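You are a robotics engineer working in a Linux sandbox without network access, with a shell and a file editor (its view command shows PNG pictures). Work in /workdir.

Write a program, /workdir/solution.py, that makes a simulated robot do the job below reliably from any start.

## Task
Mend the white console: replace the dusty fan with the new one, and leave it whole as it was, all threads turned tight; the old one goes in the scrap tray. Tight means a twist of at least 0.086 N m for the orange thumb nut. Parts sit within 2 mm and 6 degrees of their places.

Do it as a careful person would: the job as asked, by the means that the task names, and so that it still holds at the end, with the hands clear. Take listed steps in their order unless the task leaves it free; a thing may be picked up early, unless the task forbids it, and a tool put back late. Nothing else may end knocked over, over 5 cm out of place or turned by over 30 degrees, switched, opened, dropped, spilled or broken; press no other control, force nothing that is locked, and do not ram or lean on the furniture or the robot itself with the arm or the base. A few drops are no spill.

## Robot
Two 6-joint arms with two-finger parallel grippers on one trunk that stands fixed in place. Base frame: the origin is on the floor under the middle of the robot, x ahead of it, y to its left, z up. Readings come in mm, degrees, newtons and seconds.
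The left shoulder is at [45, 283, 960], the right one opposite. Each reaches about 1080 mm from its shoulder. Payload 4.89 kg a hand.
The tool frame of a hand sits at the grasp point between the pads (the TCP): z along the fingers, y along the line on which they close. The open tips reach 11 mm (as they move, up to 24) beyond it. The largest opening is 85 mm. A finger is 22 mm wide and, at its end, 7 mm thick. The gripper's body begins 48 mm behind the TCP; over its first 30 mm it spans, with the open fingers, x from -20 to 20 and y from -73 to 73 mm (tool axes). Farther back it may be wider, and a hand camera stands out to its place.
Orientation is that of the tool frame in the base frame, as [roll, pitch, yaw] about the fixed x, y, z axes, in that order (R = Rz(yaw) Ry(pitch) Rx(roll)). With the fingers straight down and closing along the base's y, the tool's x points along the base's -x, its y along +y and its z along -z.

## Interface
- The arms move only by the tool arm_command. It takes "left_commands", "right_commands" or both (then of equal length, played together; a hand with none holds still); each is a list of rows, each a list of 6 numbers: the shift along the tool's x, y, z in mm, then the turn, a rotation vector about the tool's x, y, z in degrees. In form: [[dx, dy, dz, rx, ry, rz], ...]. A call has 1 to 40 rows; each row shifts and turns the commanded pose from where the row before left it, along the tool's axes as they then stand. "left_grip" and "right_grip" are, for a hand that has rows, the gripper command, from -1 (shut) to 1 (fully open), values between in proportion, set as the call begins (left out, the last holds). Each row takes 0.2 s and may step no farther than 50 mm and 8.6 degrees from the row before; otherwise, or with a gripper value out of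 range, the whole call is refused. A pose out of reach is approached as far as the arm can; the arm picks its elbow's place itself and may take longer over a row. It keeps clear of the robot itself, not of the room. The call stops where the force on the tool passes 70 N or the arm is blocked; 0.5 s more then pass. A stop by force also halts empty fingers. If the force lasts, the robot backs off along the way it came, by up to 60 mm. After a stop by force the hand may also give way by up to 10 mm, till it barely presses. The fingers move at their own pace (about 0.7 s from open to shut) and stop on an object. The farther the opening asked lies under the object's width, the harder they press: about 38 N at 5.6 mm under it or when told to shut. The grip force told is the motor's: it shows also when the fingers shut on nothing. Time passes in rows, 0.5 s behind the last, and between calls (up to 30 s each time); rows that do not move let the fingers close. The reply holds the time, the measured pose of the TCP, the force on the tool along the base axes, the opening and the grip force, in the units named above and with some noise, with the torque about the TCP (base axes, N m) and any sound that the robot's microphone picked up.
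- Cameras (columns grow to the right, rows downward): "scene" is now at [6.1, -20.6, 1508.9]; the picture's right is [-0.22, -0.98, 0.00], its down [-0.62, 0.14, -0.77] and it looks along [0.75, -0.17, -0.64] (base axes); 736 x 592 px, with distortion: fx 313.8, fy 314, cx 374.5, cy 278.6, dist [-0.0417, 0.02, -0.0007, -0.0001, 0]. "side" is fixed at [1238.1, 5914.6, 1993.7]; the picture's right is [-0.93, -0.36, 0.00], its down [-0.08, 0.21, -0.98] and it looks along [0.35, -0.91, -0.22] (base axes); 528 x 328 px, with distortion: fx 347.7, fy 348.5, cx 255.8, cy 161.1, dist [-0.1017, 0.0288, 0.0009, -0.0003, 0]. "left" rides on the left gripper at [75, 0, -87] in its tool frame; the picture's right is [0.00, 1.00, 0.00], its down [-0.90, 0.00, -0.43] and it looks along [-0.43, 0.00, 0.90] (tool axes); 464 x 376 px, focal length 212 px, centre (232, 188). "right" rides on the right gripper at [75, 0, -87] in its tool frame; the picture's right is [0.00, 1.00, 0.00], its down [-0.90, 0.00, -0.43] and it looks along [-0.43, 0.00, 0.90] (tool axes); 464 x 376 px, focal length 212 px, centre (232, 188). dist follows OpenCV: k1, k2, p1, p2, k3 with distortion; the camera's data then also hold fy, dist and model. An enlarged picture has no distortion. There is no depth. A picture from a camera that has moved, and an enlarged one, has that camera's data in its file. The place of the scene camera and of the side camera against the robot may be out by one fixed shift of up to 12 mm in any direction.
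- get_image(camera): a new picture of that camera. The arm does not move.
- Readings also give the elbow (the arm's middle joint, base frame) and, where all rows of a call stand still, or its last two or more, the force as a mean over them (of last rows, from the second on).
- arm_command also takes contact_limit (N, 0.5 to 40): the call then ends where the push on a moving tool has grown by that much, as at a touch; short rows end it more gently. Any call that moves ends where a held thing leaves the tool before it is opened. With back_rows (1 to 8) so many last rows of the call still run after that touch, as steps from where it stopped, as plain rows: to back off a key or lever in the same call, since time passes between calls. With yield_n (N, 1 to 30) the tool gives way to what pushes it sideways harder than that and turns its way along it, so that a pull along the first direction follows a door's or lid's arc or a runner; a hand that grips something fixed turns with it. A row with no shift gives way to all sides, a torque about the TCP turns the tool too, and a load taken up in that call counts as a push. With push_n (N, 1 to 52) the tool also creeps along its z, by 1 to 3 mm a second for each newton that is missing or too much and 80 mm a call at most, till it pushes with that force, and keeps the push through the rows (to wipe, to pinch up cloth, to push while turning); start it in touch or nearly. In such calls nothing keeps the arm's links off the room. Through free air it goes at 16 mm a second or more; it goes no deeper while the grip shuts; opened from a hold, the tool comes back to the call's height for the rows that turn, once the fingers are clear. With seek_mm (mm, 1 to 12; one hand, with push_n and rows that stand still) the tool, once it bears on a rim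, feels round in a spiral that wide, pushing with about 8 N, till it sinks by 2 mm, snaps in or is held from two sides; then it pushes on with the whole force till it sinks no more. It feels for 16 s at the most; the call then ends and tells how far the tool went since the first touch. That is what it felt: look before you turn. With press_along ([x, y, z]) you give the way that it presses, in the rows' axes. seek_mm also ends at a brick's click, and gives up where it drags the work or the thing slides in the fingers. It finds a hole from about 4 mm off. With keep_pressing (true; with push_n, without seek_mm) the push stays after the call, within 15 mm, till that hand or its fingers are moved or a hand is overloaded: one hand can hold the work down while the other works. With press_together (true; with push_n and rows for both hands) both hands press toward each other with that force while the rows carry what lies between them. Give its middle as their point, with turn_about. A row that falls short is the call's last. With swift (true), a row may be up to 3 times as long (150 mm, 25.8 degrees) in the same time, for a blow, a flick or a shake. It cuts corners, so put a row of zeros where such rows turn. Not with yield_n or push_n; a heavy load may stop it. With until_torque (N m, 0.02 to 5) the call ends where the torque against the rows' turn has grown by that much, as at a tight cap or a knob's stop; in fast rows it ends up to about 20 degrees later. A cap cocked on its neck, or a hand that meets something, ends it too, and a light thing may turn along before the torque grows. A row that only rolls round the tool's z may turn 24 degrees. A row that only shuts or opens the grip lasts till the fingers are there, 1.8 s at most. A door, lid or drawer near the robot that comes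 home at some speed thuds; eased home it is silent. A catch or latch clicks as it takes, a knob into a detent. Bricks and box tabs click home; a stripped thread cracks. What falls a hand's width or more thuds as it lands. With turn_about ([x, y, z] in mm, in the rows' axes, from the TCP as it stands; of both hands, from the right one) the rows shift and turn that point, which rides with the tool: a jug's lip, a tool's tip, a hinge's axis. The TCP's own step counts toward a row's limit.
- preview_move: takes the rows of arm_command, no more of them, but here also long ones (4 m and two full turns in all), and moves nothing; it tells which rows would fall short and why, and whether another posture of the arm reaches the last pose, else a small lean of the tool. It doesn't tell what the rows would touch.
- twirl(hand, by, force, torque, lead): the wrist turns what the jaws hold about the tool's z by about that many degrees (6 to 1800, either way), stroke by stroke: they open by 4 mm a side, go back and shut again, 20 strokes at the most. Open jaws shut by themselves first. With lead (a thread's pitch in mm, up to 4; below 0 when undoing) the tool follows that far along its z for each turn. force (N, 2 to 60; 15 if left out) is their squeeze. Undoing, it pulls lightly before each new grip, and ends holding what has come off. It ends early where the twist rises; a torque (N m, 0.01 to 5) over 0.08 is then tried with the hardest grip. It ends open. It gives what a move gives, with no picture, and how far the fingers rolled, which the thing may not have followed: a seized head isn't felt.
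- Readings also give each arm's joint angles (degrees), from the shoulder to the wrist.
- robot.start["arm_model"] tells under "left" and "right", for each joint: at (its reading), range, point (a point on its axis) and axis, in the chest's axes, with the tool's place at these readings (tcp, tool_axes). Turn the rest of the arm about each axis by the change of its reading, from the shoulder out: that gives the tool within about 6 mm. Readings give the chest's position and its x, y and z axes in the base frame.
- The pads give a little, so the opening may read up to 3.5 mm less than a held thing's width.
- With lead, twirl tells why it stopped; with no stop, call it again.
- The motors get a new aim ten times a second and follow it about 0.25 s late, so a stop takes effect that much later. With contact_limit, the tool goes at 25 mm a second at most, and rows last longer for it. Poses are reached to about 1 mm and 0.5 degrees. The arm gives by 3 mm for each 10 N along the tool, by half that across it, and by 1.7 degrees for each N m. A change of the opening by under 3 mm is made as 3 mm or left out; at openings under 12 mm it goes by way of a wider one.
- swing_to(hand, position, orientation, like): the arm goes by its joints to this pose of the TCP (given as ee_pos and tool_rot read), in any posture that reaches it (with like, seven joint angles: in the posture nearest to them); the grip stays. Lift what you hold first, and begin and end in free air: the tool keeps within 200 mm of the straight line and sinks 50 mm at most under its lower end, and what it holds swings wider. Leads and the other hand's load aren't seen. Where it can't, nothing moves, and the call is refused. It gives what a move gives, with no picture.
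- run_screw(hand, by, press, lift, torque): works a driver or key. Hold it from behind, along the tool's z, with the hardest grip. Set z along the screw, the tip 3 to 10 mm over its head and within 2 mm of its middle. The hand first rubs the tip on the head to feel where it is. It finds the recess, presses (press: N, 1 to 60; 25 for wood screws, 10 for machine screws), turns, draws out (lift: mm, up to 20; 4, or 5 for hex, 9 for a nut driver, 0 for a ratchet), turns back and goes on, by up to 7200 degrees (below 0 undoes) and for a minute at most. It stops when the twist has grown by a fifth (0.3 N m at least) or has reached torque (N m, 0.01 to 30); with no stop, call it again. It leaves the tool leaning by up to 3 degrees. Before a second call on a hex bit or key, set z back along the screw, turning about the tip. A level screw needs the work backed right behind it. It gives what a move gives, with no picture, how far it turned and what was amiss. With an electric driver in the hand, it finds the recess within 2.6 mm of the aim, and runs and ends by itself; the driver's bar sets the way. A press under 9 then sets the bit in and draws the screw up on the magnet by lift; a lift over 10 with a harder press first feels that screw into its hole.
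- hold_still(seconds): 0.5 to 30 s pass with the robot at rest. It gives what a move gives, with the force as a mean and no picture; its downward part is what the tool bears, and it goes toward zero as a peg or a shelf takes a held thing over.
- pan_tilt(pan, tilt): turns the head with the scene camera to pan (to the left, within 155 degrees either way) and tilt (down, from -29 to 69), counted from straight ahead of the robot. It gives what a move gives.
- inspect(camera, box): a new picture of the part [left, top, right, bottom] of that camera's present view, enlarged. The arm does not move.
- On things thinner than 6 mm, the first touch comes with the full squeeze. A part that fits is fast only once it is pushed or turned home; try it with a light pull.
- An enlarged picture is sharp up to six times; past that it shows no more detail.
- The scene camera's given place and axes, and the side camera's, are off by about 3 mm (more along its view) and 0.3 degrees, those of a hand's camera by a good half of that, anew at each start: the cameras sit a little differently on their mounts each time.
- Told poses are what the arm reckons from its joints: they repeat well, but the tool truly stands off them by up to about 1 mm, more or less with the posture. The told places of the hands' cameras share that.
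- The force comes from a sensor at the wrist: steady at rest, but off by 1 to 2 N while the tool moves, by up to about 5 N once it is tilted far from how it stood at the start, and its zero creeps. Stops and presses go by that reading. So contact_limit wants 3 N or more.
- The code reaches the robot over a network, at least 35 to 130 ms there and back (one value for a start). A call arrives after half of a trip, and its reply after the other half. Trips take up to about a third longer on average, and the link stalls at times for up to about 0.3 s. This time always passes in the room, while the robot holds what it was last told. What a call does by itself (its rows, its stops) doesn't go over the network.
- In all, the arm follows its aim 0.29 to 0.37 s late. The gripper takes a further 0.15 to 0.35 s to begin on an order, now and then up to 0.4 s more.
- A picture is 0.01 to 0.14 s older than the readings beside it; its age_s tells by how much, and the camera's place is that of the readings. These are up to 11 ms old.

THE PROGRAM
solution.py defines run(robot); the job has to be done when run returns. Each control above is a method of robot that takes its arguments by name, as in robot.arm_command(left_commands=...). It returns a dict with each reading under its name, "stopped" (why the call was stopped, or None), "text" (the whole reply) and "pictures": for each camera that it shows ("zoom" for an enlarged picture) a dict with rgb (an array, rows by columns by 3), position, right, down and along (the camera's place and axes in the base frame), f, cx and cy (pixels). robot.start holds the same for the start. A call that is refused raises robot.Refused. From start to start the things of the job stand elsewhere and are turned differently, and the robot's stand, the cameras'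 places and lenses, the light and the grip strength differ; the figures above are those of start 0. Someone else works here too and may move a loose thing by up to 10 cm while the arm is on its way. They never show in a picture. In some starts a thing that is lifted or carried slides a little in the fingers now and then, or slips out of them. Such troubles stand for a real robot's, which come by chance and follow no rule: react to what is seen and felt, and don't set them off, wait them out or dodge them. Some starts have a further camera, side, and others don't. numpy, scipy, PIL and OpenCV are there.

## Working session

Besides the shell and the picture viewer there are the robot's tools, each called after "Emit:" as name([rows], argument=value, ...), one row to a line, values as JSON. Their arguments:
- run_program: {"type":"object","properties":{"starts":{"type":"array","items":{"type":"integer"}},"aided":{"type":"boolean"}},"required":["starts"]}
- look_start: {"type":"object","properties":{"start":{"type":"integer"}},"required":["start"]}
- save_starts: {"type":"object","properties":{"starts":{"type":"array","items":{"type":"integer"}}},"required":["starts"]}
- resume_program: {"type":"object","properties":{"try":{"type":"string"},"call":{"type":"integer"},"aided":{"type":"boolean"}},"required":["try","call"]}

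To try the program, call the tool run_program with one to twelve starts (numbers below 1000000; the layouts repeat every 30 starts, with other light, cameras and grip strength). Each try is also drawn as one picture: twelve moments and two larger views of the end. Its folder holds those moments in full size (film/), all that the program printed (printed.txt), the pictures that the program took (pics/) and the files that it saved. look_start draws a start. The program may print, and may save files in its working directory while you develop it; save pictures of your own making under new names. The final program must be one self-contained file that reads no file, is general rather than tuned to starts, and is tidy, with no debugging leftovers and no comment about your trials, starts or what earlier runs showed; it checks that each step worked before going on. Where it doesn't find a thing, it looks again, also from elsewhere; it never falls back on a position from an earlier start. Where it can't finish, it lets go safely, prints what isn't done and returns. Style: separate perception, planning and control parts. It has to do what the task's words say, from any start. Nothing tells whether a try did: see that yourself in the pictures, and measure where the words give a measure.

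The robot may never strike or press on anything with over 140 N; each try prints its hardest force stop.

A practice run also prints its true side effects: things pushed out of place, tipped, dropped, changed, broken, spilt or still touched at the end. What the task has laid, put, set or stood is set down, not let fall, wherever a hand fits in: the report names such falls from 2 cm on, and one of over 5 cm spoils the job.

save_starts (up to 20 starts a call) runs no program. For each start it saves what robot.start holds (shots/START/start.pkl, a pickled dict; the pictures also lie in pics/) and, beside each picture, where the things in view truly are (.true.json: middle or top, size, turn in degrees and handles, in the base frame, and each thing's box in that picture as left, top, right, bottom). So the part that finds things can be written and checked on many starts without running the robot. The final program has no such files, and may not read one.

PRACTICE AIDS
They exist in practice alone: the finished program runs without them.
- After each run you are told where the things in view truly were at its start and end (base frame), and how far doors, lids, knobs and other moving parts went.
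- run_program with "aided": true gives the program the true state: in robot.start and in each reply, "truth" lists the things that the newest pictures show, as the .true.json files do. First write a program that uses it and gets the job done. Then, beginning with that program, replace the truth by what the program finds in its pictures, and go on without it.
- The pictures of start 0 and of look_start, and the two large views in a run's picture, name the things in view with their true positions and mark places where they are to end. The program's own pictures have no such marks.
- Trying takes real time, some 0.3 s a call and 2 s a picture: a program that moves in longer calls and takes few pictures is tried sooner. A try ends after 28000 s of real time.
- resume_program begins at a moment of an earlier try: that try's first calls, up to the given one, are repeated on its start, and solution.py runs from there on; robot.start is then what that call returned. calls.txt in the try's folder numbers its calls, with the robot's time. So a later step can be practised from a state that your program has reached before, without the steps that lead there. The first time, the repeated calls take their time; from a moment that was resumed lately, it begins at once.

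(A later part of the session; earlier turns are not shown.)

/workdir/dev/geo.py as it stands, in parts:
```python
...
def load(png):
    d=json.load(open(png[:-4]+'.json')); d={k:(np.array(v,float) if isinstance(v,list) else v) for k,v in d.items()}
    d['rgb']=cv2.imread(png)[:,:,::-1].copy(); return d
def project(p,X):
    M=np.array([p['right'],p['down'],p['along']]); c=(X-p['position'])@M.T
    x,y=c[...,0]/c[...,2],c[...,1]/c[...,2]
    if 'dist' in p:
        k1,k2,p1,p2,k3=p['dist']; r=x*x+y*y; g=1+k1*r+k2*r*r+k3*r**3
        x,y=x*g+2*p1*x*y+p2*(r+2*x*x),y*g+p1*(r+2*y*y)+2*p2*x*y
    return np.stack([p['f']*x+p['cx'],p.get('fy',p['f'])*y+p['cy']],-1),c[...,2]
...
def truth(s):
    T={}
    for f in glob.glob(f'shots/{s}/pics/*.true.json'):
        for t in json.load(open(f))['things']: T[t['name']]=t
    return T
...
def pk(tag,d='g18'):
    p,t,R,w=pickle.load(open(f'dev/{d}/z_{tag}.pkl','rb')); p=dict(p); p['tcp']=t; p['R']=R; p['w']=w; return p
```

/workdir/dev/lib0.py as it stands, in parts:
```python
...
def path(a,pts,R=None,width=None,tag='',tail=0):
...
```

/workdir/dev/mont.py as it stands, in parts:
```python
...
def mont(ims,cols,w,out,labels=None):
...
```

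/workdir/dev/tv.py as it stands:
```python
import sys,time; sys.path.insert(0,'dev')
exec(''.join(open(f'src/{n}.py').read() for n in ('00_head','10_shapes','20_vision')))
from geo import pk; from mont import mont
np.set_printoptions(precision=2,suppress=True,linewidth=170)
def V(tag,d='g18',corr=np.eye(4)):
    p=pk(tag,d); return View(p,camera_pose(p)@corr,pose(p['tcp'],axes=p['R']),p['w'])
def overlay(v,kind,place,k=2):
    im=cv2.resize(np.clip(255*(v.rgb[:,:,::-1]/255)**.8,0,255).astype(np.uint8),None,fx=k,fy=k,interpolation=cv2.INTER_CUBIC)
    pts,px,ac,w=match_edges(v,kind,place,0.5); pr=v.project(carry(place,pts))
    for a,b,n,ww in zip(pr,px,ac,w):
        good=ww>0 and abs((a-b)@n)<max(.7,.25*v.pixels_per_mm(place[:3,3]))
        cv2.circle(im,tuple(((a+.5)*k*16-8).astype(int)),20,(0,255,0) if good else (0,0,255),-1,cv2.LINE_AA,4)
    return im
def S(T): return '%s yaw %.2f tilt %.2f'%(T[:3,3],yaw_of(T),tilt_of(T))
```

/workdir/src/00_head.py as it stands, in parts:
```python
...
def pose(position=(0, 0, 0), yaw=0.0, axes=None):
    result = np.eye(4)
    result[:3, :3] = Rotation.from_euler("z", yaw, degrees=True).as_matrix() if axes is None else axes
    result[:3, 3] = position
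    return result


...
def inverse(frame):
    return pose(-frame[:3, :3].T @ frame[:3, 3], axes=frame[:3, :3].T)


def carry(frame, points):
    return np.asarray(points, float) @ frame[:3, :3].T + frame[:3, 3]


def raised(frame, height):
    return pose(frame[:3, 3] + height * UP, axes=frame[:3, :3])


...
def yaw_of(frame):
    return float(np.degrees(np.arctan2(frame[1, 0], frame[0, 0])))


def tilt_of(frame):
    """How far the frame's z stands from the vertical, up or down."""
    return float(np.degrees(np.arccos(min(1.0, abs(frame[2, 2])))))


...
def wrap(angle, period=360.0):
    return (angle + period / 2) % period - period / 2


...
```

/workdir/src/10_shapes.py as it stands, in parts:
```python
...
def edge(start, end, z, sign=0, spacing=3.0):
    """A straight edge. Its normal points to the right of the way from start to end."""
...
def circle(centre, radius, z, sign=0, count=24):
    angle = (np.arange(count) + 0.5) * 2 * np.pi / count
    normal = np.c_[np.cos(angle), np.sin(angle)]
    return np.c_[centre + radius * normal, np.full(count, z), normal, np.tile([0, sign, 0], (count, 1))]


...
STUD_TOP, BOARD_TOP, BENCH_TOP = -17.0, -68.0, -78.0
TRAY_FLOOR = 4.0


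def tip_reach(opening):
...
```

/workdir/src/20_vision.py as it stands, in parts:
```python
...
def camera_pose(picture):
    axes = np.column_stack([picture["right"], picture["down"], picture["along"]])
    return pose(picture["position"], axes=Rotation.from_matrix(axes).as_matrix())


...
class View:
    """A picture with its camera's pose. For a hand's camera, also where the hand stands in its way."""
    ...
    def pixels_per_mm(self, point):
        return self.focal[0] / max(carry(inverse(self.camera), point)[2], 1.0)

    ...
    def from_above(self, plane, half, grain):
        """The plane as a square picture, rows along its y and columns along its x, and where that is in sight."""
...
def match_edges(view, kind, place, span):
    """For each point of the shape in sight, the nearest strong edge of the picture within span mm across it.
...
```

```bash
cd /workdir && cat dev/lib0.py && cat /tmp/t2.py; ls dev/g18 dev/g12; cat solution.py | tail -80
```

```text
import numpy as np, json
from scipy.spatial.transform import Rotation as Rot
def R_of(rpy): return Rot.from_euler('xyz',rpy,degrees=True).as_matrix()
def down(heading):
    """tool pointing down, tool -x along heading"""
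    h=np.radians(heading); x=-np.array([np.cos(h),np.sin(h),0]); z=np.array([0,0,-1.]); return np.column_stack([x,np.cross(z,x),z])
class Arm:
    def __init__(s,robot,hand):
        s.robot,s.hand=robot,hand; s.r=robot.start; s.sync(); s.truth={}
        s.upd(s.r)
    def upd(s,r):
        s.r=r
        tr=r.get('truth')
        if tr:
            s.take(tr)
        return r
    def take(s,tr):
        k=0
        for t in tr:
            n=t['name']
            if 'nut' in n: n+=str(k); k+=1
            s.truth[n]=t
    def sync(s):
        s.p=np.array(s.r[s.hand+'_ee_pos'],float); s.R=R_of(s.r[s.hand+'_tool_rot'])
    def show(s,tag=''):
        r=s.r;h=s.hand
        if tag: print(tag,'t',r.get('t'),r[h+'_ee_pos'],'e',np.round(r[h+'_ee_pos']-s.p,1),r[h+'_tool_rot'],'F',r[h+'_contact_force'],'T',r[h+'_ft_torque'],'w',r[h+'_width'],r[h+'_finger_force'],(r['stopped'] or '')[:30], s.extra())
    def extra(s):
        return [l for l in s.r['text'].split('\n') if not l.startswith(('t:','left_','right_','chest','head pan','right joints','left joints','stopped in row'))]
    def fine(s,p,R,n=2,tag=''):
        for i in range(n): s.go(p,R,tail=1,tag=tag)
    def go(s,p=None,R=None,step=40,astep=8,width=None,tail=0,tag='',**kw):
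        if p is not None or R is not None: s.sync()
        p=s.p if p is None else np.array(p,float); R=s.R if R is None else R
        rv=Rot.from_matrix(s.R.T@R).as_rotvec()
        n=max(1,int(np.ceil(np.linalg.norm(p-s.p)/step)),int(np.ceil(np.degrees(np.linalg.norm(rv))/astep)))
        rows=[];Rc=s.R
        for i in range(n):
            rows.append([*map(float,Rc.T@(p-s.p)/n),*map(float,np.degrees(rv)/n)]); Rc=Rc@Rot.from_rotvec(rv/n).as_matrix()
        rows+=[[0]*6]*tail
        a={s.hand+'_commands':rows}
        if width is not None: a[s.hand+'_grip']=float(np.clip(width/42.5-1,-1,1))
        s.upd(s.robot.arm_command(**a,**kw)); s.p,s.R=p,R
        s.show(tag)
        if s.r['stopped']: s.sync()
        return s.r
    def pic(s):
        r=s.robot.get_image(camera=s.hand); 
        tr=r.get('truth')
        if tr:
            s.take(tr)
        return r
    def zoom(s,box): return s.robot.inspect(camera=s.hand,box=box)
def tr(a,*keys):
    for n,t in a.truth.items():
        if any(k in n for k in keys): print('   TRUE',n,t.get('centre'),t.get('yaw'),t.get('tilt'),t.get('foot_top_z'),{k:v for k,v in t.items() if k not in ('name','centre','yaw','tilt','foot_top_z','size')})
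class Fr:
    def __init__(s,c,yaw):
        s.c=np.array([c[0],c[1],0.]); s.yaw=yaw
        s.u=np.array([np.cos(np.radians(yaw)),np.sin(np.radians(yaw)),0]); s.v=np.array([-s.u[1],s.u[0],0])
    def __call__(s,U,V,z): return s.c+U*s.u+V*s.v+np.array([0,0,z])
def allow(a): return a.r[a.hand+"_joint angles"][6]
def roll(a,deg,dz=0,width=None,tag='',per=24,tail=0,**kw):
    n=int(np.ceil(abs(deg)/per))
    k={a.hand+'_commands':[[0,0,dz/n,0,0,deg/n]]*n+[[0]*6]*tail}
    if width is not None: k[a.hand+'_grip']=float(np.clip(width/42.5-1,-1,1))
    a.upd(a.robot.arm_command(**k,**kw)); a.sync(); a.show(tag)
def grip(a,width,tag=''):
    a.upd(a.robot.arm_command(**{a.hand+'_commands':[[0]*6],a.hand+'_grip':float(np.clip(width/42.5-1,-1,1))})); a.sync(); a.show(tag)
def path(a,pts,R=None,width=None,tag='',tail=0):
    a.sync(); R=a.R if R is None else R
    pts=[a.p]+[np.array(p,float) for p in pts]
    ns=[max(1,int(np.ceil(np.linalg.norm(q-p)/48))) for p,q in zip(pts,pts[1:])]
    rv=Rot.from_matrix(a.R.T@R).as_rotvec(); k=int(np.argmax([np.linalg.norm((q-p)[:2]) for p,q in zip(pts,pts[1:])]))
    ns[k]=max(ns[k],int(np.ceil(np.degrees(np.linalg.norm(rv))/8.4)))
    rows=[];Rc=a.R
    for j,(p,q) in enumerate(zip(pts,pts[1:])):
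        for i in range(ns[j]):
            w=rv/ns[j] if j==k else np.zeros(3)
            rows.append([*map(float,Rc.T@(q-p)/ns[j]),*map(float,np.degrees(w))]); Rc=Rc@Rot.from_rotvec(w).as_matrix()
    kw={a.hand+'_commands':rows+[[0]*6]*tail}
    if width is not None: kw[a.hand+'_grip']=float(np.clip(width/42.5-1,-1,1))
    a.upd(a.robot.arm_command(**kw)); a.p,a.R=pts[-1],R; a.show(tag)
def nudge(a,p,n=4,tol=0.25,tag=''):
    es=[]
    for i in range(n+1):
        a.sync(); e=p-a.p; es.append(np.round(e[:2],1).tolist())
        if np.linalg.norm(e[:2])<tol or i==n: break
        a.upd(a.robot.arm_command(**{a.hand+'_commands':[[*map(float,a.R.T@e),0,0,0]]}))
    print('nudge',tag,es)
def groll(a,width,deg,dz=0,tag='',**kw):
    n=int(np.ceil(abs(deg)/24))
    a.upd(a.robot.arm_command(**{a.hand+'_commands':[[0]*6]+[[0,0,dz/n,0,0,deg/n]]*n,a.hand+'_grip':float(np.clip(width/42.5-1,-1,1))},**kw)); a.sync(); a.show(tag)
def Z(a,X,half,tag=''):
    """zoom round the world point X, half size in mm"""
    a.sync(); C=a.p+a.R@[75,0,-87]; M=np.array([[0,1,0],[-.902,0,-.432],[-.432,0,.902]])@a.R.T
    c=M@(X-C); x,y=232+211.8*c[:2]/c[2]; h=max(half*211.8/c[2],32); w=h*464/376
    x=np.clip(x,w,464-w); y=np.clip(y,h,376-h)
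    r=a.zoom([int(x-w),int(y-h),int(x+w),int(y+h)])
    import cv2,pickle
    pickle.dump((r['pictures']['zoom'],a.p,a.R,a.r[a.hand+'_width']),open(f'z_{tag}.pkl','wb'))
    if r.get('truth'): a.take(r['truth'])
def F(a,tag):
    import pickle
    a.sync(); r=a.pic(); pickle.dump((r['pictures'][a.hand],a.p,a.R,a.r[a.hand+'_width']),open(f'z_{tag}.pkl','wb'))
exec(open('dev/tv.py').read())
import pickle
out={}
for d,C,top in (('g18',pose((425,-530,818),-90),818),('g12',pose((852,-39,818),-45),818.6)):
    vs=[V(t,d) for t in ('closed0','closed180')]
    pl=[locate(v,CLOSED_CONSOLE,C,8,3,FREE,2,(-4,-2,0,2,4))[0].place for v in vs]
    corr,C2=calibrate(vs,pl,top); print('cal',untwist(corr),S(C2)); out[d]=(corr,C2)
pickle.dump(out,open('dev/cal.pkl','wb'))
ims=[];L=[]
def go(tag,kind,guess,d='g18',slack=FREE,show=True):
    v=V(tag,d,out[d][0]); fs=locate(v,kind,guess,6,4,slack); f=fs[0]
    print(d,tag,'console frame:',S(inverse(out[d][1])@f.place),'q',[round(x.quality,2) for x in fs],'seen %.2f'%f.seen)
    if show: ims.append(overlay(v,kind,f.place)); L.append(tag)
    return f
C=out['g18'][1]; I=lambda u,v,z,yaw=0: C@pose((u,v,z-818),yaw)
go('nuts',CONSOLE,C); go('filterin',CONSOLE,C,show=0); go('newheld',CONSOLE,C,show=0); go('hatchheld',CONSOLE,C,show=0);go('filterheld',CONSOLE,C,show=0);go('guardheld',CONSOLE,C,show=0)
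go('hatchheld',HATCH,I(0,0,833.5)); go('hatchparked',HATCH,I(-450,-120,740),show=0)
go('filterin',FILTER,I(0,0,800)); go('filterheld',FILTER,I(0,0,828.5));go('filterparked',FILTER,I(-450,20,740),show=0)
go('nuts',NUT,I(-25,-25,793),show=0,slack=LYING);go('nuts',NUT,I(25,25,793),show=0,slack=LYING);go('nutsz',NUT,I(25,25,793))
go('guardin',GUARD,I(0,0,791)); go('guardheld',GUARD,I(0,0,832),show=0);go('guardparked',GUARD,I(-315,10,750));go('guardparkedf',GUARD,I(-315,10,750),show=0)
go('fanin',FAN,I(0,0,776),show=0);go('fanheldz',FAN,I(0,0,801),show=0);go('newheldz',FAN,I(0,0,811));go('newheld',FAN,I(0,0,811),show=0);go('new860',FAN,I(-232,-114,750,-33),show=0)
go('fanintray',TRAY,I(-215,95,750))
mont(ims,3,640,'dev/t.png',L)
dev/g12:
z_closed0.pkl
z_closed0z.pkl
z_closed180.pkl
z_closed180z.pkl
z_closed270.pkl
z_closed90.pkl
z_filterheld.pkl
z_filterheldz.pkl
z_filterin.pkl
z_filterinz.pkl
z_filterparked.pkl
z_filterparkedz.pkl
z_hatchheld.pkl
z_hatchheldz.pkl
z_hatchparked.pkl
z_hatchparkedz.pkl
z_nutheld-1.pkl
z_nutopen-1.pkl
z_nuts.pkl
z_nutsz.pkl
z_over1.pkl
z_over2.pkl

dev/g18:
z_closed0.pkl
z_closed0z.pkl
z_closed180.pkl
z_closed180z.pkl
z_closed270.pkl
z_closed90.pkl
z_empty.pkl
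z_empty90z.pkl
z_emptyz.pkl
z_fangripz.pkl
z_fanheld.pkl
z_fanheldz.pkl
z_fanin.pkl
z_fanintray.pkl
z_fanintrayz.pkl
z_faninz.pkl
z_fanovertray.pkl
z_filterheld.pkl
z_filterheldz.pkl
z_filterin.pkl
z_filterinz.pkl
z_filterparked.pkl
z_filterparkedz.pkl
z_guardheld.pkl
z_guardheldz.pkl
z_guardin.pkl
z_guardinz.pkl
z_guardparked.pkl
z_guardparkedf.pkl
z_hatchheld.pkl
z_hatchheldz.pkl
z_hatchparked.pkl
z_hatchparkedz.pkl
z_new800bz.pkl
z_new800z.pkl
z_new860.pkl
z_newheld.pkl
z_newheldz.pkl
z_nutheld-1.pkl
z_nutheld1.pkl
z_nutopen-1.pkl
z_nutopen1.pkl
z_nutparked-1.pkl
z_nutparked1.pkl
z_nuts.pkl
z_nutsz.pkl
z_over1.pkl
z_over2.pkl
        a={s.hand+'_commands':rows}
        if width is not None: a[s.hand+'_grip']=float(np.clip(width/42.5-1,-1,1))
        s.upd(s.robot.arm_command(**a,**kw)); s.p,s.R=p,R
        s.show(tag)
        if s.r['stopped']: s.sync()
        return s.r
    def pic(s):
        r=s.robot.get_image(camera=s.hand); 
        tr=r.get('truth')
        if tr:
            s.take(tr)
        return r
    def zoom(s,box): return s.robot.inspect(camera=s.hand,box=box)
def tr(a,*keys):
    for n,t in a.truth.items():
        if any(k in n for k in keys): print('   TRUE',n,t.get('centre'),t.get('yaw'),t.get('tilt'),t.get('foot_top_z'),{k:v for k,v in t.items() if k not in ('name','centre','yaw','tilt','foot_top_z','size')})
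class Fr:
    def __init__(s,c,yaw):
        s.c=np.array([c[0],c[1],0.]); s.yaw=yaw
        s.u=np.array([np.cos(np.radians(yaw)),np.sin(np.radians(yaw)),0]); s.v=np.array([-s.u[1],s.u[0],0])
    def __call__(s,U,V,z): return s.c+U*s.u+V*s.v+np.array([0,0,z])
def allow(a): return a.r[a.hand+"_joint angles"][6]
def roll(a,deg,dz=0,width=None,tag='',per=24,tail=0,**kw):
    n=int(np.ceil(abs(deg)/per))
    k={a.hand+'_commands':[[0,0,dz/n,0,0,deg/n]]*n+[[0]*6]*tail}
    if width is not None: k[a.hand+'_grip']=float(np.clip(width/42.5-1,-1,1))
    a.upd(a.robot.arm_command(**k,**kw)); a.sync(); a.show(tag)
def grip(a,width,tag=''):
    a.upd(a.robot.arm_command(**{a.hand+'_commands':[[0]*6],a.hand+'_grip':float(np.clip(width/42.5-1,-1,1))})); a.sync(); a.show(tag)
def path(a,pts,R=None,width=None,tag='',tail=0):
    a.sync(); R=a.R if R is None else R
    pts=[a.p]+[np.array(p,float) for p in pts]
    ns=[max(1,int(np.ceil(np.linalg.norm(q-p)/48))) for p,q in zip(pts,pts[1:])]
    rv=Rot.from_matrix(a.R.T@R).as_rotvec(); k=int(np.argmax([np.linalg.norm((q-p)[:2]) for p,q in zip(pts,pts[1:])]))
    ns[k]=max(ns[k],int(np.ceil(np.degrees(np.linalg.norm(rv))/8.4)))
    rows=[];Rc=a.R
    for j,(p,q) in enumerate(zip(pts,pts[1:])):
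        for i in range(ns[j]):
            w=rv/ns[j] if j==k else np.zeros(3)
            rows.append([*map(float,Rc.T@(q-p)/ns[j]),*map(float,np.degrees(w))]); Rc=Rc@Rot.from_rotvec(w).as_matrix()
    kw={a.hand+'_commands':rows+[[0]*6]*tail}
    if width is not None: kw[a.hand+'_grip']=float(np.clip(width/42.5-1,-1,1))
    a.upd(a.robot.arm_command(**kw)); a.p,a.R=pts[-1],R; a.show(tag)
def nudge(a,p,n=4,tol=0.25,tag=''):
    es=[]
    for i in range(n+1):
        a.sync(); e=p-a.p; es.append(np.round(e[:2],1).tolist())
        if np.linalg.norm(e[:2])<tol or i==n: break
        a.upd(a.robot.arm_command(**{a.hand+'_commands':[[*map(float,a.R.T@e),0,0,0]]}))
    print('nudge',tag,es)
def groll(a,width,deg,dz=0,tag='',**kw):
    n=int(np.ceil(abs(deg)/24))
    a.upd(a.robot.arm_command(**{a.hand+'_commands':[[0]*6]+[[0,0,dz/n,0,0,deg/n]]*n,a.hand+'_grip':float(np.clip(width/42.5-1,-1,1))},**kw)); a.sync(); a.show(tag)
def Z(a,X,half,tag=''):
    """zoom round the world point X, half size in mm"""
    a.sync(); C=a.p+a.R@[75,0,-87]; M=np.array([[0,1,0],[-.902,0,-.432],[-.432,0,.902]])@a.R.T
    c=M@(X-C); x,y=232+211.8*c[:2]/c[2]; h=max(half*211.8/c[2],32); w=h*464/376
    x=np.clip(x,w,464-w); y=np.clip(y,h,376-h)
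    r=a.zoom([int(x-w),int(y-h),int(x+w),int(y+h)])
    import cv2,pickle
    pickle.dump((r['pictures']['zoom'],a.p,a.R,a.r[a.hand+'_width']),open(f'z_{tag}.pkl','wb'))
    if r.get('truth'): a.take(r['truth'])
def F(a,tag):
    import pickle
    a.sync(); r=a.pic(); pickle.dump((r['pictures'][a.hand],a.p,a.R,a.r[a.hand+'_width']),open(f'z_{tag}.pkl','wb'))
def run(robot):
    a=Arm(robot,'right'); a.upd(robot.hold_still(seconds=0.5))
    yaw=-90; P=Fr([425,-530],yaw); R=down(yaw)
    path(a,[P(0,0,865),P(-215,95,865)],R); F(a,'fanovertray')
    path(a,[P(-215,95,790)],R); a.go(P(-215,95,765),step=3,contact_limit=4,tag='fan down'); grip(a,70)
    path(a,[P(-215,95,860)],R,width=85); F(a,'fanintray'); Z(a,P(-215,95,765),70,'fanintrayz')
    path(a,[P(0,0,860),P(0,0,835)],R); F(a,'empty'); Z(a,P(0,0,785),45,'emptyz')
    roll(a,90); Z(a,P(0,0,785),45,'empty90z'); roll(a,-90)
    N=Fr([311,-298],-33-90); Rn=down(-123)
    path(a,[P(0,0,860),N(0,0,860)],Rn); F(a,'new860')
    path(a,[N(0,0,800)],Rn); Z(a,N(0,0,760),45,'new800z')
    roll(a,45); Z(a,N(0,0,760),45,'new800bz'); roll(a,-45)
    path(a,[N(0,0,774)],Rn,width=72); nudge(a,N(0,0,774)); grip(a,0,'grip')
    path(a,[N(0,0,865),P(0,0,865)],R); path(a,[P(0,0,835)],R); nudge(a,P(0,0,835));  Z(a,P(0,0,805),55,'newheldz'); F(a,'newheld')
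    tr(a,'fan')
```

```bash
cd /workdir && cat dev/mont.py && python3 -c "
import sys; sys.path.insert(0,'dev')
from geo import *; from mont import mont
ims=[pk(t,d)['rgb'][:,:,::-1] for d,t in (('g18','over1'),('g18','over2'),('g12','over1'),('g12','over2'),('g18','closed0'),('g18','nuts'))]
mont(ims,3,620,'dev/t.png',['18o1','18o2','12o1','12o2','closed0','nuts'])
for d,t in (('g18','over1'),('g18','over2'),('g12','over1'),('g12','over2')): print(pk(t,d)['tcp'],pk(t,d)['R'][:,0])
"; cat shots/0/pics/*right*.true.json | head -c 3000
```

```text
import sys,cv2,numpy as np
def mont(ims,cols,w,out,labels=None):
    res=[]
    h=None
    for i,im in enumerate(ims):
        if isinstance(im,str): im=cv2.imread(im)
        if h is None: h=int(im.shape[0]*w/im.shape[1])
        s=min(w/im.shape[1],h/im.shape[0])
        r=cv2.resize(im,None,fx=s,fy=s,interpolation=cv2.INTER_AREA if s<1 else cv2.INTER_CUBIC)
        c=np.zeros((h,w,3),np.uint8); c[:min(h,r.shape[0]),:min(w,r.shape[1])]=r[:h,:w]
        if labels: cv2.putText(c,str(labels[i]),(4,18),0,0.55,(0,255,255),2)
        res.append(c)
    while len(res)%cols: res.append(np.zeros((h,w,3),np.uint8))
    cv2.imwrite(out,np.vstack([np.hstack(res[i:i+cols]) for i in range(0,len(res),cols)]))
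if __name__=='__main__':
    out,cols,w=sys.argv[1],int(sys.argv[2]),int(sys.argv[3])
    mont(sys.argv[4:],cols,w,out,[p.split('/')[-1][:-4] for p in sys.argv[4:]])
[ 424.4 -399.7  979.6] [-3.49065142e-03  9.99993908e-01 -1.08420217e-19]
[ 385.6 -199.7  979.9] [ 0.00523596  0.99998477 -0.00174533]
[760.2  52.7 981. ] [-7.09570737e-01  7.04634210e-01 -4.33680869e-19]
[590.3 166.  980.3] [-7.02153053e-01  7.12026046e-01  4.33680869e-19]
{"time_s": 0.0, "things": [{"name": "new fan", "centre": [489.0, -18.0, 757.0], "size": [60.0, 60.0, 15.0], "yaw": -169.0, "tilt": 0, "foot_top_z": [750.0, 765.0], "box": [378, 95, 429, 140]}, {"name": "fan hatch", "centre": [711.0, -110.0, 821.0], "size": [130.0, 130.0, 18.0], "yaw": -45.0, "tilt": 0, "foot_top_z": [812.0, 830.0], "box": [284, 206, 384, 281]}, {"name": "scrap", "top": [626.0, 110.0, 754.0], "size": [109.0, 99.0], "yaw": -45.0}, {"name": "yellow small plug", "centre": [534.0, 252.0, 749.0], "size": [12.0, 8.0, 28.0], "yaw": 135.0, "tilt": 90, "foot_top_z": [745.0, 752.0]}, {"name": "blue flat plug", "centre": [512.0, 285.0, 749.0], "size": [16.0, 8.0, 33.0], "yaw": 135.0, "tilt": 90, "foot_top_z": [745.0, 753.0]}, {"name": "purple small plug", "centre": [478.0, 304.0, 749.0], "size": [12.0, 8.0, 28.0], "yaw": 135.0, "tilt": 90, "foot_top_z": [745.0, 752.0]}, {"name": "scrap tray", "centre": [626.0, 110.0, 762.0], "size": [115.0, 105.0, 25.0], "yaw": -45.0, "tilt": 0, "foot_top_z": [750.0, 775.0], "box": [404, 155, 464, 230]}, {"name": "red flat plug", "centre": [457.0, 337.0, 749.0], "size": [16.0, 8.0, 33.0], "yaw": 135.0, "tilt": 90, "foot_top_z": [745.0, 753.0]}, {"name": "yellow lead", "centre": [633.0, 352.0, 747.0], "corners": [[548.0, 267.0, 749.0], [548.0, 267.0, 749.0], [719.0, 438.0, 749.0], [719.0, 438.0, 749.0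]], "top_z": 749.0}, {"name": "blue lead", "centre": [614.0, 386.0, 747.0], "corners": [[528.0, 301.0, 749.0], [699.0, 472.0, 749.0], [699.0, 472.0, 749.0], [528.0, 301.0, 749.0]], "top_z": 749.0}, {"name": "purple lead", "centre": [578.0, 404.0, 747.0], "corners": [[492.0, 318.0, 749.0], [492.0, 318.0, 749.0], [663.0, 489.0, 749.0], [663.0, 489.0, 749.0]], "top_z": 749.0}, {"name": "green small plug", "centre": [423.0, 357.0, 749.0], "size": [12.0, 8.0, 28.0], "yaw": 135.0, "tilt": 90, "foot_top_z": [745.0, 752.0]}, {"name": "lead mat", "centre": [582.0, 408.0, 742.0], "size": [190.0, 366.0, 5.0], "yaw": -45.0, "tilt": 0, "foot_top_z": [740.0, 745.0]}, {"name": "red lead", "centre": [559.0, 438.0, 747.0], "corners": [[473.0, 353.0, 749.0], [644.0, 524.0, 749.0], [644.0, 524.0, 749.0], [473.0, 353.0, 749.0]], "top_z": 749.0}, {"name": "white console", "centre": [711.0, -110.0, 784.0], "size": [250.0, 180.0, 68.0], "yaw": -45.0, "tilt": 0, "foot_top_z": [750.0, 818.0], "box": [250, 160, 421, 304]}, {"name": "green lead", "centre": [523.0, 457.0, 747.0], "corners": [[438.0, 371.0, 749.0], [438.0, 371.0, 749.0], [609.0, 542.0, 749.0], [609.0, 542.0, 749.0]], "top_z": 749.0}]}
```

View /workdir/dev/t.png

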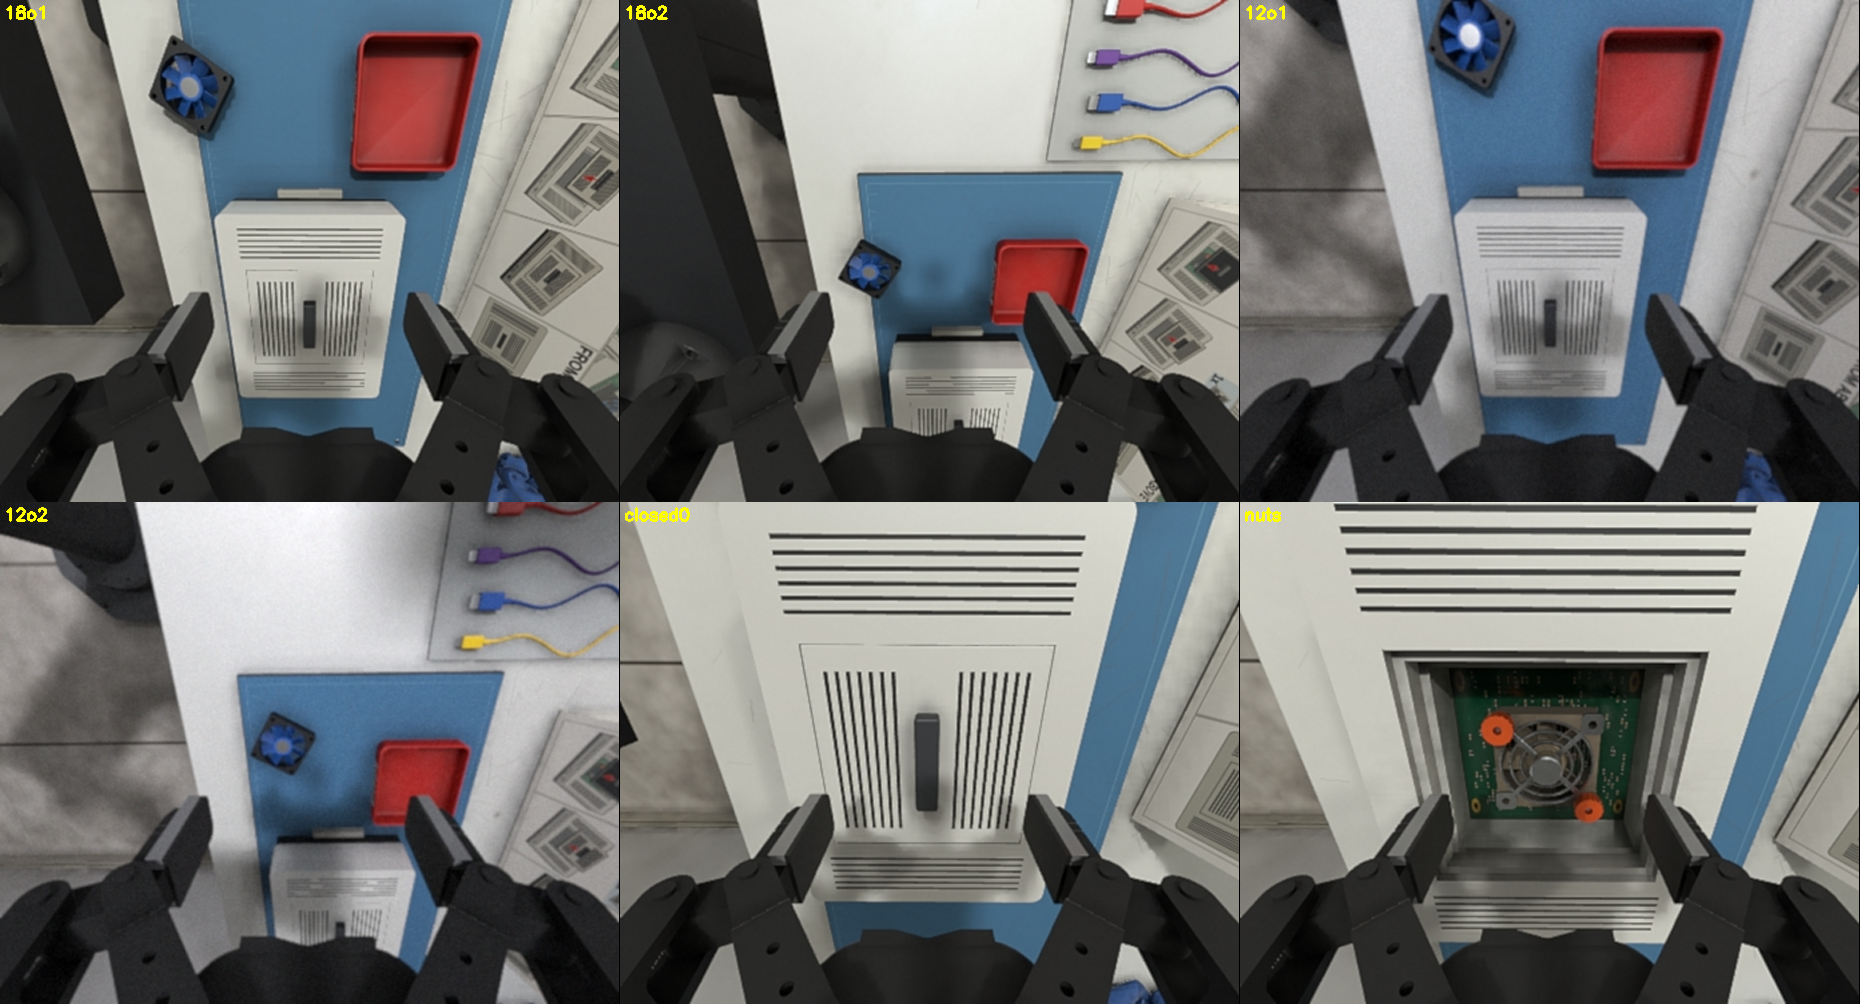

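View /workdir/start0/pics/000_scene.png

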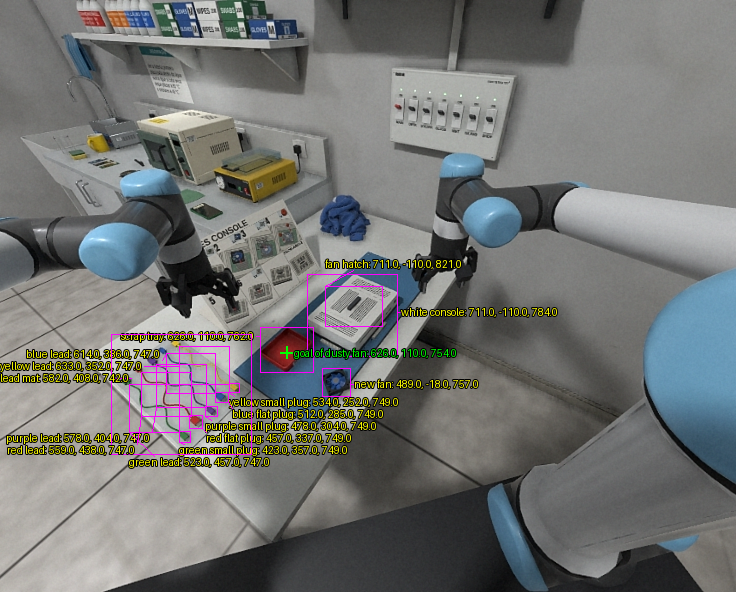

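```bash
cd /workdir && cat > src/30_spot.py <<'EOF'
# ======================================================================================================
# Perception: finding things from afar
# ======================================================================================================

def console_pattern(half, grain, yaw):
    """How bright the closed console and the mat round it are in red, seen from above, and where that holds."""
    steps = np.arange(-round(half / grain), round(half / grain) + 1) * grain
    points = carry(pose(yaw=-yaw), np.stack([*np.meshgrid(steps, steps), np.zeros((len(steps),) * 2)], -1))
    u, v = np.abs(points[..., 0]), np.abs(points[..., 1])
    pattern = np.select([(u < 32) & (v < 8), (u < 52) & (v > 15) & (v < 57), (u > 77) & (u < 113) & (v < 70),
                         (u < 125) & (v < 90)], [0.2, 0.65, 0.7, 1.0], 0.55)
    return cv2.GaussianBlur(pattern.astype(np.float32), (0, 0), 0.8), ((u < 135) & (v < 100)).astype(np.float32)


def spot_console(view, plane, reach, grain=4.0):
    """The pose on a plane, within reach of its origin, that looks most like the console, and how much (up to 1)."""
    half = CONSOLE.radius + 15
    image, seen = view.from_above(plane, reach + half, grain)
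    red, seen = cv2.GaussianBlur(image[..., 0] / 255, (0, 0), 0.8) * seen, seen.astype(np.float32)
    best = (0.0, plane)
    for yaw in range(0, 180, 3):
        pattern, mask = console_pattern(half, grain, yaw)
        area, a, aa, b, bb, ab = (cv2.matchTemplate(first, second * mask, cv2.TM_CCORR) for first, second in (
            (seen, 1), (red, 1), (red * red, 1), (seen, pattern), (seen, pattern * pattern), (red, pattern)))
        area = np.maximum(area, 1)
        spread = (aa - a * a / area + 1e-3 * area) * (bb - b * b / area + 1e-3 * area)
        score = (ab - a * b / area) / np.sqrt(np.maximum(spread, 1e-6)) * np.minimum(area / mask.sum() / 0.8, 1)
        row, column = np.unravel_index(score.argmax(), score.shape)
        if score[row, column] > best[0]:
            x, y = (np.array([column, row]) - (len(score) - 1) / 2) * grain
            best = (float(score[row, column]), plane @ pose((x, y, 0), yaw))
    return best
EOF
cat > dev/tv.py <<'EOF'
import sys,time,glob,pickle; sys.path.insert(0,'dev')
exec(''.join(open(f).read() for f in sorted(glob.glob('src/[0-9]*.py'))))
from geo import pk,truth; from mont import mont
np.set_printoptions(precision=2,suppress=True,linewidth=170)
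def V(tag,d='g18',corr=np.eye(4)):
    p=pk(tag,d); return View(p,camera_pose(p)@corr,pose(p['tcp'],axes=p['R']),p['w'])
def overlay(v,kind,place,k=2):
    im=cv2.resize(np.clip(255*(v.rgb[:,:,::-1]/255)**.8,0,255).astype(np.uint8),None,fx=k,fy=k,interpolation=cv2.INTER_CUBIC)
    pts,px,ac,w=match_edges(v,kind,place,0.5); pr=v.project(carry(place,pts))
    for a,b,n,ww in zip(pr,px,ac,w):
        good=ww>0 and abs((a-b)@n)<max(.7,.25*v.pixels_per_mm(place[:3,3]))
        cv2.circle(im,tuple(((a+.5)*k*16-8).astype(int)),20,(0,255,0) if good else (0,0,255),-1,cv2.LINE_AA,4)
    return im
def S(T): return '%s yaw %.2f tilt %.2f'%(T[:3,3],yaw_of(T),tilt_of(T))
def start_views(s):
    st=pickle.load(open(f'shots/{s}/start.pkl','rb')); out={}
    for n,p in st['pictures'].items():
        tool=None
        if n in('left','right'): tool=pose(st[n+'_ee_pos'],axes=Rotation.from_euler('xyz',st[n+'_tool_rot'],degrees=True).as_matrix())
        out[n]=View(p,None,tool,85)
    return st,out
EOF
cat > /tmp/t3.py <<'EOF'
exec(open('dev/tv.py').read())
for s in range(30):
    st,vs=start_views(s); T=truth(s)['white console']; line='%2d %s'%(s,T['centre'][:2])
    t=time.time()
    for n in ('right','left','scene'):
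        sc,p=spot_console(vs[n],pose((550,-150,818)),650)
        line+=' | %s %.2f d=%4.0f a=%3.0f'%(n,sc,np.hypot(*(p[:2,3]-T['centre'][:2])),wrap(yaw_of(p)-T['yaw'],180))
    print(line,'%.1fs'%(time.time()-t))
st=pickle.load(open('shots/0/start.pkl','rb')); print(st['arm_model']['right'], st.keys())
EOF
python3 /tmp/t3.py
```

```text
 0 [711.0, -110.0] | right 0.53 d=   6 a=  0 | left 0.46 d=   1 a=  3 | scene 0.76 d=   9 a=  0 1.3s
 1 [781.0, -39.0] | right 0.62 d=   1 a=  0 | left 0.33 d= 285 a=  0 | scene 0.73 d=  16 a=  0 1.2s
 2 [781.0, -39.0] | right 0.58 d=   1 a=  0 | left 0.39 d=   6 a= -3 | scene 0.64 d=  20 a=  0 1.2s
 3 [781.0, -180.0] | right 0.53 d=   2 a= -3 | left 0.50 d=   2 a= -3 | scene 0.78 d=   9 a=  0 1.2sTraceback (most recent call last):
  File "/tmp/t3.py", line 3, in <module>
    st,vs=start_views(s); T=truth(s)['white console']; line='%2d %s'%(s,T['centre'][:2])
                            ~~~~~~~~^^^^^^^^^^^^^^^^^
KeyError: 'white console'
```

```bash
cd /workdir && python3 - <<'EOF'
import sys; sys.path.insert(0,'dev')
from geo import truth
for s in range(30):
    T=truth(s); print(s,[k for k in T if 'lead' not in k and 'plug' not in k])
EOF
```

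```text
0 ['new fan', 'fan hatch', 'scrap', 'scrap tray', 'white console']
1 ['new fan', 'fan hatch', 'scrap', 'white console', 'console work board', 'scrap tray']
2 ['new fan', 'fan hatch', 'scrap', 'scrap tray', 'white console']
3 ['new fan', 'fan hatch', 'scrap', 'scrap tray', 'white console']
4 ['new fan', 'fan hatch', 'scrap', 'scrap tray']
5 ['new fan', 'fan hatch', 'scrap', 'white console', 'console work board', 'scrap tray', 'console leaflet']
6 ['new fan', 'fan hatch', 'scrap', 'white console', 'scrap tray', 'console work board']
7 ['new fan', 'fan hatch', 'scrap', 'scrap tray', 'white console']
8 ['new fan', 'fan hatch', 'scrap', 'scrap tray']
9 ['new fan', 'fan hatch', 'scrap', 'scrap tray', 'white console', 'console work board']
10 ['new fan', 'fan hatch', 'scrap', 'scrap tray', 'white console', 'console work board']
11 ['new fan', 'fan hatch', 'scrap', 'scrap tray', 'console leaflet', 'white console']
12 ['new fan', 'fan hatch', 'scrap', 'scrap tray']
13 ['new fan', 'fan hatch', 'scrap', 'white console', 'scrap tray', 'console work board']
14 ['new fan', 'fan hatch', 'scrap', 'scrap tray', 'console leaflet']
15 ['new fan', 'fan hatch', 'scrap', 'scrap tray', 'white console', 'console work board']
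16 ['new fan', 'fan hatch', 'scrap', 'scrap tray', 'white console']
17 ['new fan', 'fan hatch', 'scrap', 'scrap tray', 'white console', 'console work board']
18 ['new fan', 'fan hatch', 'scrap', 'white console', 'console work board', 'scrap tray']
19 ['new fan', 'fan hatch', 'scrap', 'scrap tray', 'white console']
20 ['new fan', 'fan hatch', 'scrap', 'scrap tray', 'white console']
21 ['new fan', 'fan hatch', 'scrap', 'white console', 'scrap tray']
22 ['new fan', 'fan hatch', 'scrap', 'white console', 'console work board', 'scrap tray']
23 ['new fan', 'fan hatch', 'scrap', 'white console', 'scrap tray', 'console work board']
24 ['new fan', 'fan hatch', 'scrap', 'scrap tray', 'white console']
25 ['new fan', 'fan hatch', 'scrap', 'scrap tray', 'white console']
26 ['new fan', 'fan hatch', 'scrap', 'scrap tray']
27 ['new fan', 'fan hatch', 'scrap', 'scrap tray', 'console leaflet', 'white console', 'console work board']
28 ['new fan', 'fan hatch', 'scrap', 'scrap tray', 'white console']
29 ['new fan', 'fan hatch', 'scrap', 'scrap tray', 'white console']
```

```bash
cd /workdir && sed -i "s/\['white console'\]/['fan hatch']/" /tmp/t3.py && python3 /tmp/t3.py
```

```text
 0 [711.0, -110.0] | right 0.53 d=   6 a=  0 | left 0.46 d=   1 a=  3 | scene 0.76 d=   9 a=  0 1.3s
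 1 [781.0, -39.0] | right 0.62 d=   1 a=  0 | left 0.33 d= 285 a=  0 | scene 0.73 d=  16 a=  0 1.3s
 2 [781.0, -39.0] | right 0.58 d=   1 a=  0 | left 0.39 d=   6 a= -3 | scene 0.64 d=  20 a=  0 1.3s
 3 [781.0, -180.0] | right 0.53 d=   2 a= -3 | left 0.50 d=   2 a= -3 | scene 0.78 d=   9 a=  0 1.3s
 4 [852.0, -110.0] | right 0.53 d=   7 a= -3 | left 0.48 d=   2 a=  0 | scene 0.75 d=  22 a=  0 1.3s
 5 [425.0, -480.0] | right 0.61 d=   4 a=  3 | left 0.35 d= 371 a=  0 | scene 0.58 d=  12 a=  0 1.3s
 6 [711.0, -39.0] | right 0.58 d=   1 a=  0 | left 0.53 d=   1 a=  0 | scene 0.61 d=  18 a=  0 1.2s
 7 [817.0, -4.0] | right 0.48 d=   5 a= -3 | left 0.36 d=   2 a= -3 | scene 0.71 d=  15 a=  0 1.2s
 8 [852.0, -110.0] | right 0.58 d=   4 a= -3 | left 0.35 d= 320 a=  0 | scene 0.74 d=   2 a=  0 1.3s
 9 [746.0, -74.0] | right 0.45 d=   0 a= -3 | left 0.36 d=   6 a=  0 | scene 0.62 d=   6 a=  0 1.3s
10 [746.0, -4.0] | right 0.42 d=   2 a=  0 | left 0.52 d=   6 a=  0 | scene 0.67 d=  16 a=  0 1.2s
11 [746.0, 67.0] | right 0.63 d=   3 a=  0 | left 0.43 d=   1 a=  0 | scene 0.65 d=  13 a=  0 1.2s
12 [852.0, -39.0] | right 0.56 d=   2 a=  3 | left 0.32 d= 378 a= -9 | scene 0.72 d=  14 a=  0 1.2s
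13 [746.0, -4.0] | right 0.63 d=   2 a=  0 | left 0.55 d=   4 a=  0 | scene 0.34 d= 151 a=  3 1.2s
14 [711.0, -110.0] | right 0.71 d=   1 a=  0 | left 0.36 d=   4 a=  0 | scene 0.77 d=  13 a=  0 1.2s
15 [746.0, -145.0] | right 0.42 d=   4 a=  0 | left 0.46 d=   1 a=  0 | scene 0.63 d=  20 a=  0 1.2s
16 [817.0, -74.0] | right 0.57 d=   1 a=  0 | left 0.43 d=   1 a= -3 | scene 0.64 d=   8 a=  0 1.3s
17 [711.0, -39.0] | right 0.59 d=   1 a=  0 | left 0.54 d=   1 a=  0 | scene 0.63 d=   5 a=  0 1.3s
18 [425.0, -530.0] | right 0.65 d=   1 a=  0 | left 0.35 d= 366 a=  0 | scene 0.56 d=  14 a=  0 1.3s
19 [711.0, -110.0] | right 0.65 d=   4 a=  0 | left 0.56 d=   5 a=  0 | scene 0.73 d=  10 a=  0 1.3s
20 [746.0, -4.0] | right 0.57 d=   2 a=  0 | left 0.35 d=   6 a=  0 | scene 0.76 d=   7 a=  0 1.3s
21 [425.0, -480.0] | right 0.76 d=   4 a=  0 | left 0.27 d= 398 a=-87 | scene 0.51 d=  16 a=  0 1.3s
22 [425.0, -530.0] | right 0.71 d=   4 a=  0 | left 0.34 d= 382 a=  0 | scene 0.51 d=   7 a=  0 1.3s
23 [781.0, -110.0] | right 0.51 d=   4 a=  0 | left 0.55 d=   4 a=  0 | scene 0.64 d=   3 a=  0 1.3s
24 [746.0, -4.0] | right 0.58 d=   2 a=  3 | left 0.48 d=   2 a=  0 | scene 0.69 d=   8 a=  0 1.3s
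25 [711.0, 32.0] | right 0.43 d=   2 a= -3 | left 0.58 d=   2 a=  0 | scene 0.67 d=  13 a=  0 1.3s
26 [746.0, -145.0] | right 0.56 d=   1 a=  0 | left 0.39 d=   1 a= -3 | scene 0.71 d=   9 a=  0 1.3s
27 [711.0, -39.0] | right 0.64 d=   3 a=  0 | left 0.46 d=   4 a=  0 | scene 0.65 d=   7 a=  0 1.3s
28 [746.0, -145.0] | right 0.71 d=   1 a=  0 | left 0.32 d=   4 a= -3 | scene 0.75 d=  12 a=  0 1.3s
29 [781.0, -110.0] | right 0.57 d=   3 a=  3 | left 0.31 d= 459 a=-90 | scene 0.69 d=   4 a=  0 1.3s
{'at': [-1.11, -2.64, 0.0, 109.62, 107.07, 90.07, -1.13], 'range': [[-170.0, 170.0], [-95.0, 112.0], [0.0, 0.0], [2.0, 164.0], [-66.0, 273.0], [-170.0, 170.0], [-175.0, 175.0]], 'point': [[60.0, -420.0, 0.0], [62.7, -282.0, 0.0], [62.7, -282.0, 0.0], [40.6, -412.6, 424.5], [415.4, -419.9, 310.1], [417.9, -292.9, 310.1], [518.0, -295.0, 210.2]], 'axis': [[0.0, 0.0, 1.0], [0.0194, 0.9998, 0.0], [0.0, 0.0, 0.0], [0.0194, 0.9998, 0.0], [-0.0194, -0.9998, 0.0], [-0.9998, 0.0194, -0.0016], [0.0016, -0.0012, -1.0]], 'slides': [False, False, False, False, False, False, False], 'tcp': [518.3, -295.2, 68.2], 'tool_axes': [[-1.0, -0.0004, -0.0016], [-0.0004, 1.0, -0.0012], [0.0016, -0.0012, -1.0]]} dict_keys(['stopped', 'text', 't', 'left_ee_pos', 'left_tool_rot', 'left_contact_force', 'left_ft_torque', 'left_width', 'left_finger_force', 'left_joint angles', 'left_elbow', 'right_ee_pos', 'right_tool_rot', 'right_contact_force', 'right_ft_torque', 'right_width', 'right_finger_force', 'right_joint angles', 'right_elbow', 'chest position', 'chest axes', 'head pan, tilt', 'pictures', 'arm_model'])
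```

```bash
cd /workdir && cat >> src/30_spot.py <<'EOF'


def tint(colours):
    """Colours without their brightness."""
    return colours / (colours.sum(-1, keepdims=True) + 15)


def is_blue(colours):
    return tint(colours)[..., 2] - tint(colours)[..., 0] > 0.15


def is_orange(colours):
    red, green, blue = np.moveaxis(tint(colours), -1, 0)
    return (red > 0.48) & (green - blue > 0.06)


def is_red(colours):
    return (tint(colours)[..., 0] > 0.48) & ~is_orange(colours)


def share(test, view, place, points):
    """The share of these points of a thing, as far as they are in sight, whose colour passes the test."""
    colours = view.colours(carry(place, points))
    return float(test(colours).mean()) if len(colours) else 0.0


class Ground:
    """A map, in the console's frame, of where the mat and the bench are seen to be bare."""
    HALF, GRAIN = 640.0, 4.0

    def __init__(self):
        steps = np.arange(-self.HALF, self.HALF + 1, self.GRAIN)
        self.xy = np.stack(np.meshgrid(steps, steps), -1)
        self.bare = {level: np.zeros(self.xy.shape[:2], bool) for level in (BOARD_TOP, BENCH_TOP)}

    def plain(self, view, console, level):
        """The colours at a level, and where they are in sight and without an edge."""
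        image, seen = view.from_above(raised(console, level), self.HALF, self.GRAIN / 2)
        image = cv2.GaussianBlur(image, (0, 0), 1.2)
        slope = np.hypot(*np.gradient(16 * np.sqrt(image), axis=(0, 1))).max(-1)
        distance = np.linalg.norm(carry(inverse(console), view.camera[:3, 3])[:2] - self.xy, axis=-1)
        return image[::2, ::2], cv2.erode((seen & (slope < 3.0)).astype(np.uint8), np.ones((2, 2)))[::2, ::2] * (distance < 450)

    def add(self, view, console):
        view.screens = [(console, CONSOLE_BODY)]
        colours, plain = self.plain(view, console, BOARD_TOP)
        mat = cv2.morphologyEx(plain * is_blue(colours), cv2.MORPH_OPEN, np.ones((5, 5)))
        colours, plain = self.plain(view, console, BENCH_TOP)
        pale = plain * (np.ptp(tint(colours), axis=-1) < 0.08) * (colours.mean(-1) > 100)
        _, patches = cv2.connectedComponents(cv2.morphologyEx(pale, cv2.MORPH_OPEN, np.ones((5, 5))))
        beside_mat = np.bincount(patches[cv2.dilate(mat, np.ones((13, 13))) > 0], minlength=patches.max() + 1)
        self.bare[BOARD_TOP] |= mat > 0
        self.bare[BENCH_TOP] |= (patches > 0) & (beside_mat[patches] > 20)
        view.screens = []
EOF
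cat >> src/10_shapes.py <<'EOF'
EOF
python3 - <<'EOF'
import re
s=open('/workdir/src/10_shapes.py').read()
s=s.replace("TRAY_FLOOR = 4.0\n","TRAY_FLOOR = 4.0\nCONSOLE_BODY = np.array([[(-128, -93, -68), (128, 93, 1)]], float)\n")
open('/workdir/src/10_shapes.py','w').write(s)
EOF
cat > /tmp/t4.py <<'EOF'
exec(open('dev/tv.py').read())
cal=pickle.load(open('dev/cal.pkl','rb'))
ims=[];L=[]
def draw(g,vs,C):
    im=np.zeros((641,641,3),np.float32)
    for v in vs:
        a,seen=v.from_above(raised(C,-72),640,2); im[seen]=a[seen]
    m=cv2.resize(g.bare[BOARD_TOP].astype(np.uint8),(641,641),interpolation=0)>0; b=cv2.resize(g.bare[BENCH_TOP].astype(np.uint8),(641,641),interpolation=0)>0
    im[m]=im[m]*.5+[0,128,0]; im[b]=im[b]*.5+[128,0,128]
    return im[::-1,:,::-1].astype(np.uint8)[140:480,:520]
for d in ('g18','g12'):
    corr,C=cal[d]; g=Ground(); vs=[V(t,d,corr) for t in ('over1','over2')]
    t=time.time()
    for v in vs: g.add(v,C)
    print(time.time()-t)
    ims.append(draw(g,vs,C));L.append(d)
for s in (0,3,6,9,10,11,15,17,20,25):
    st,vs=start_views(s); T=truth(s)['fan hatch']; C=pose((*T['centre'][:2],818),T['yaw']); g=Ground(); vs=[vs['left'],vs['right']]
    for v in vs: g.add(v,C)
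    ims.append(draw(g,vs,C));L.append(s)
mont(ims,3,620,'dev/t.png',L)
EOF
python3 /tmp/t4.py
```

```text
0.313126802444458
0.2703077793121338
```

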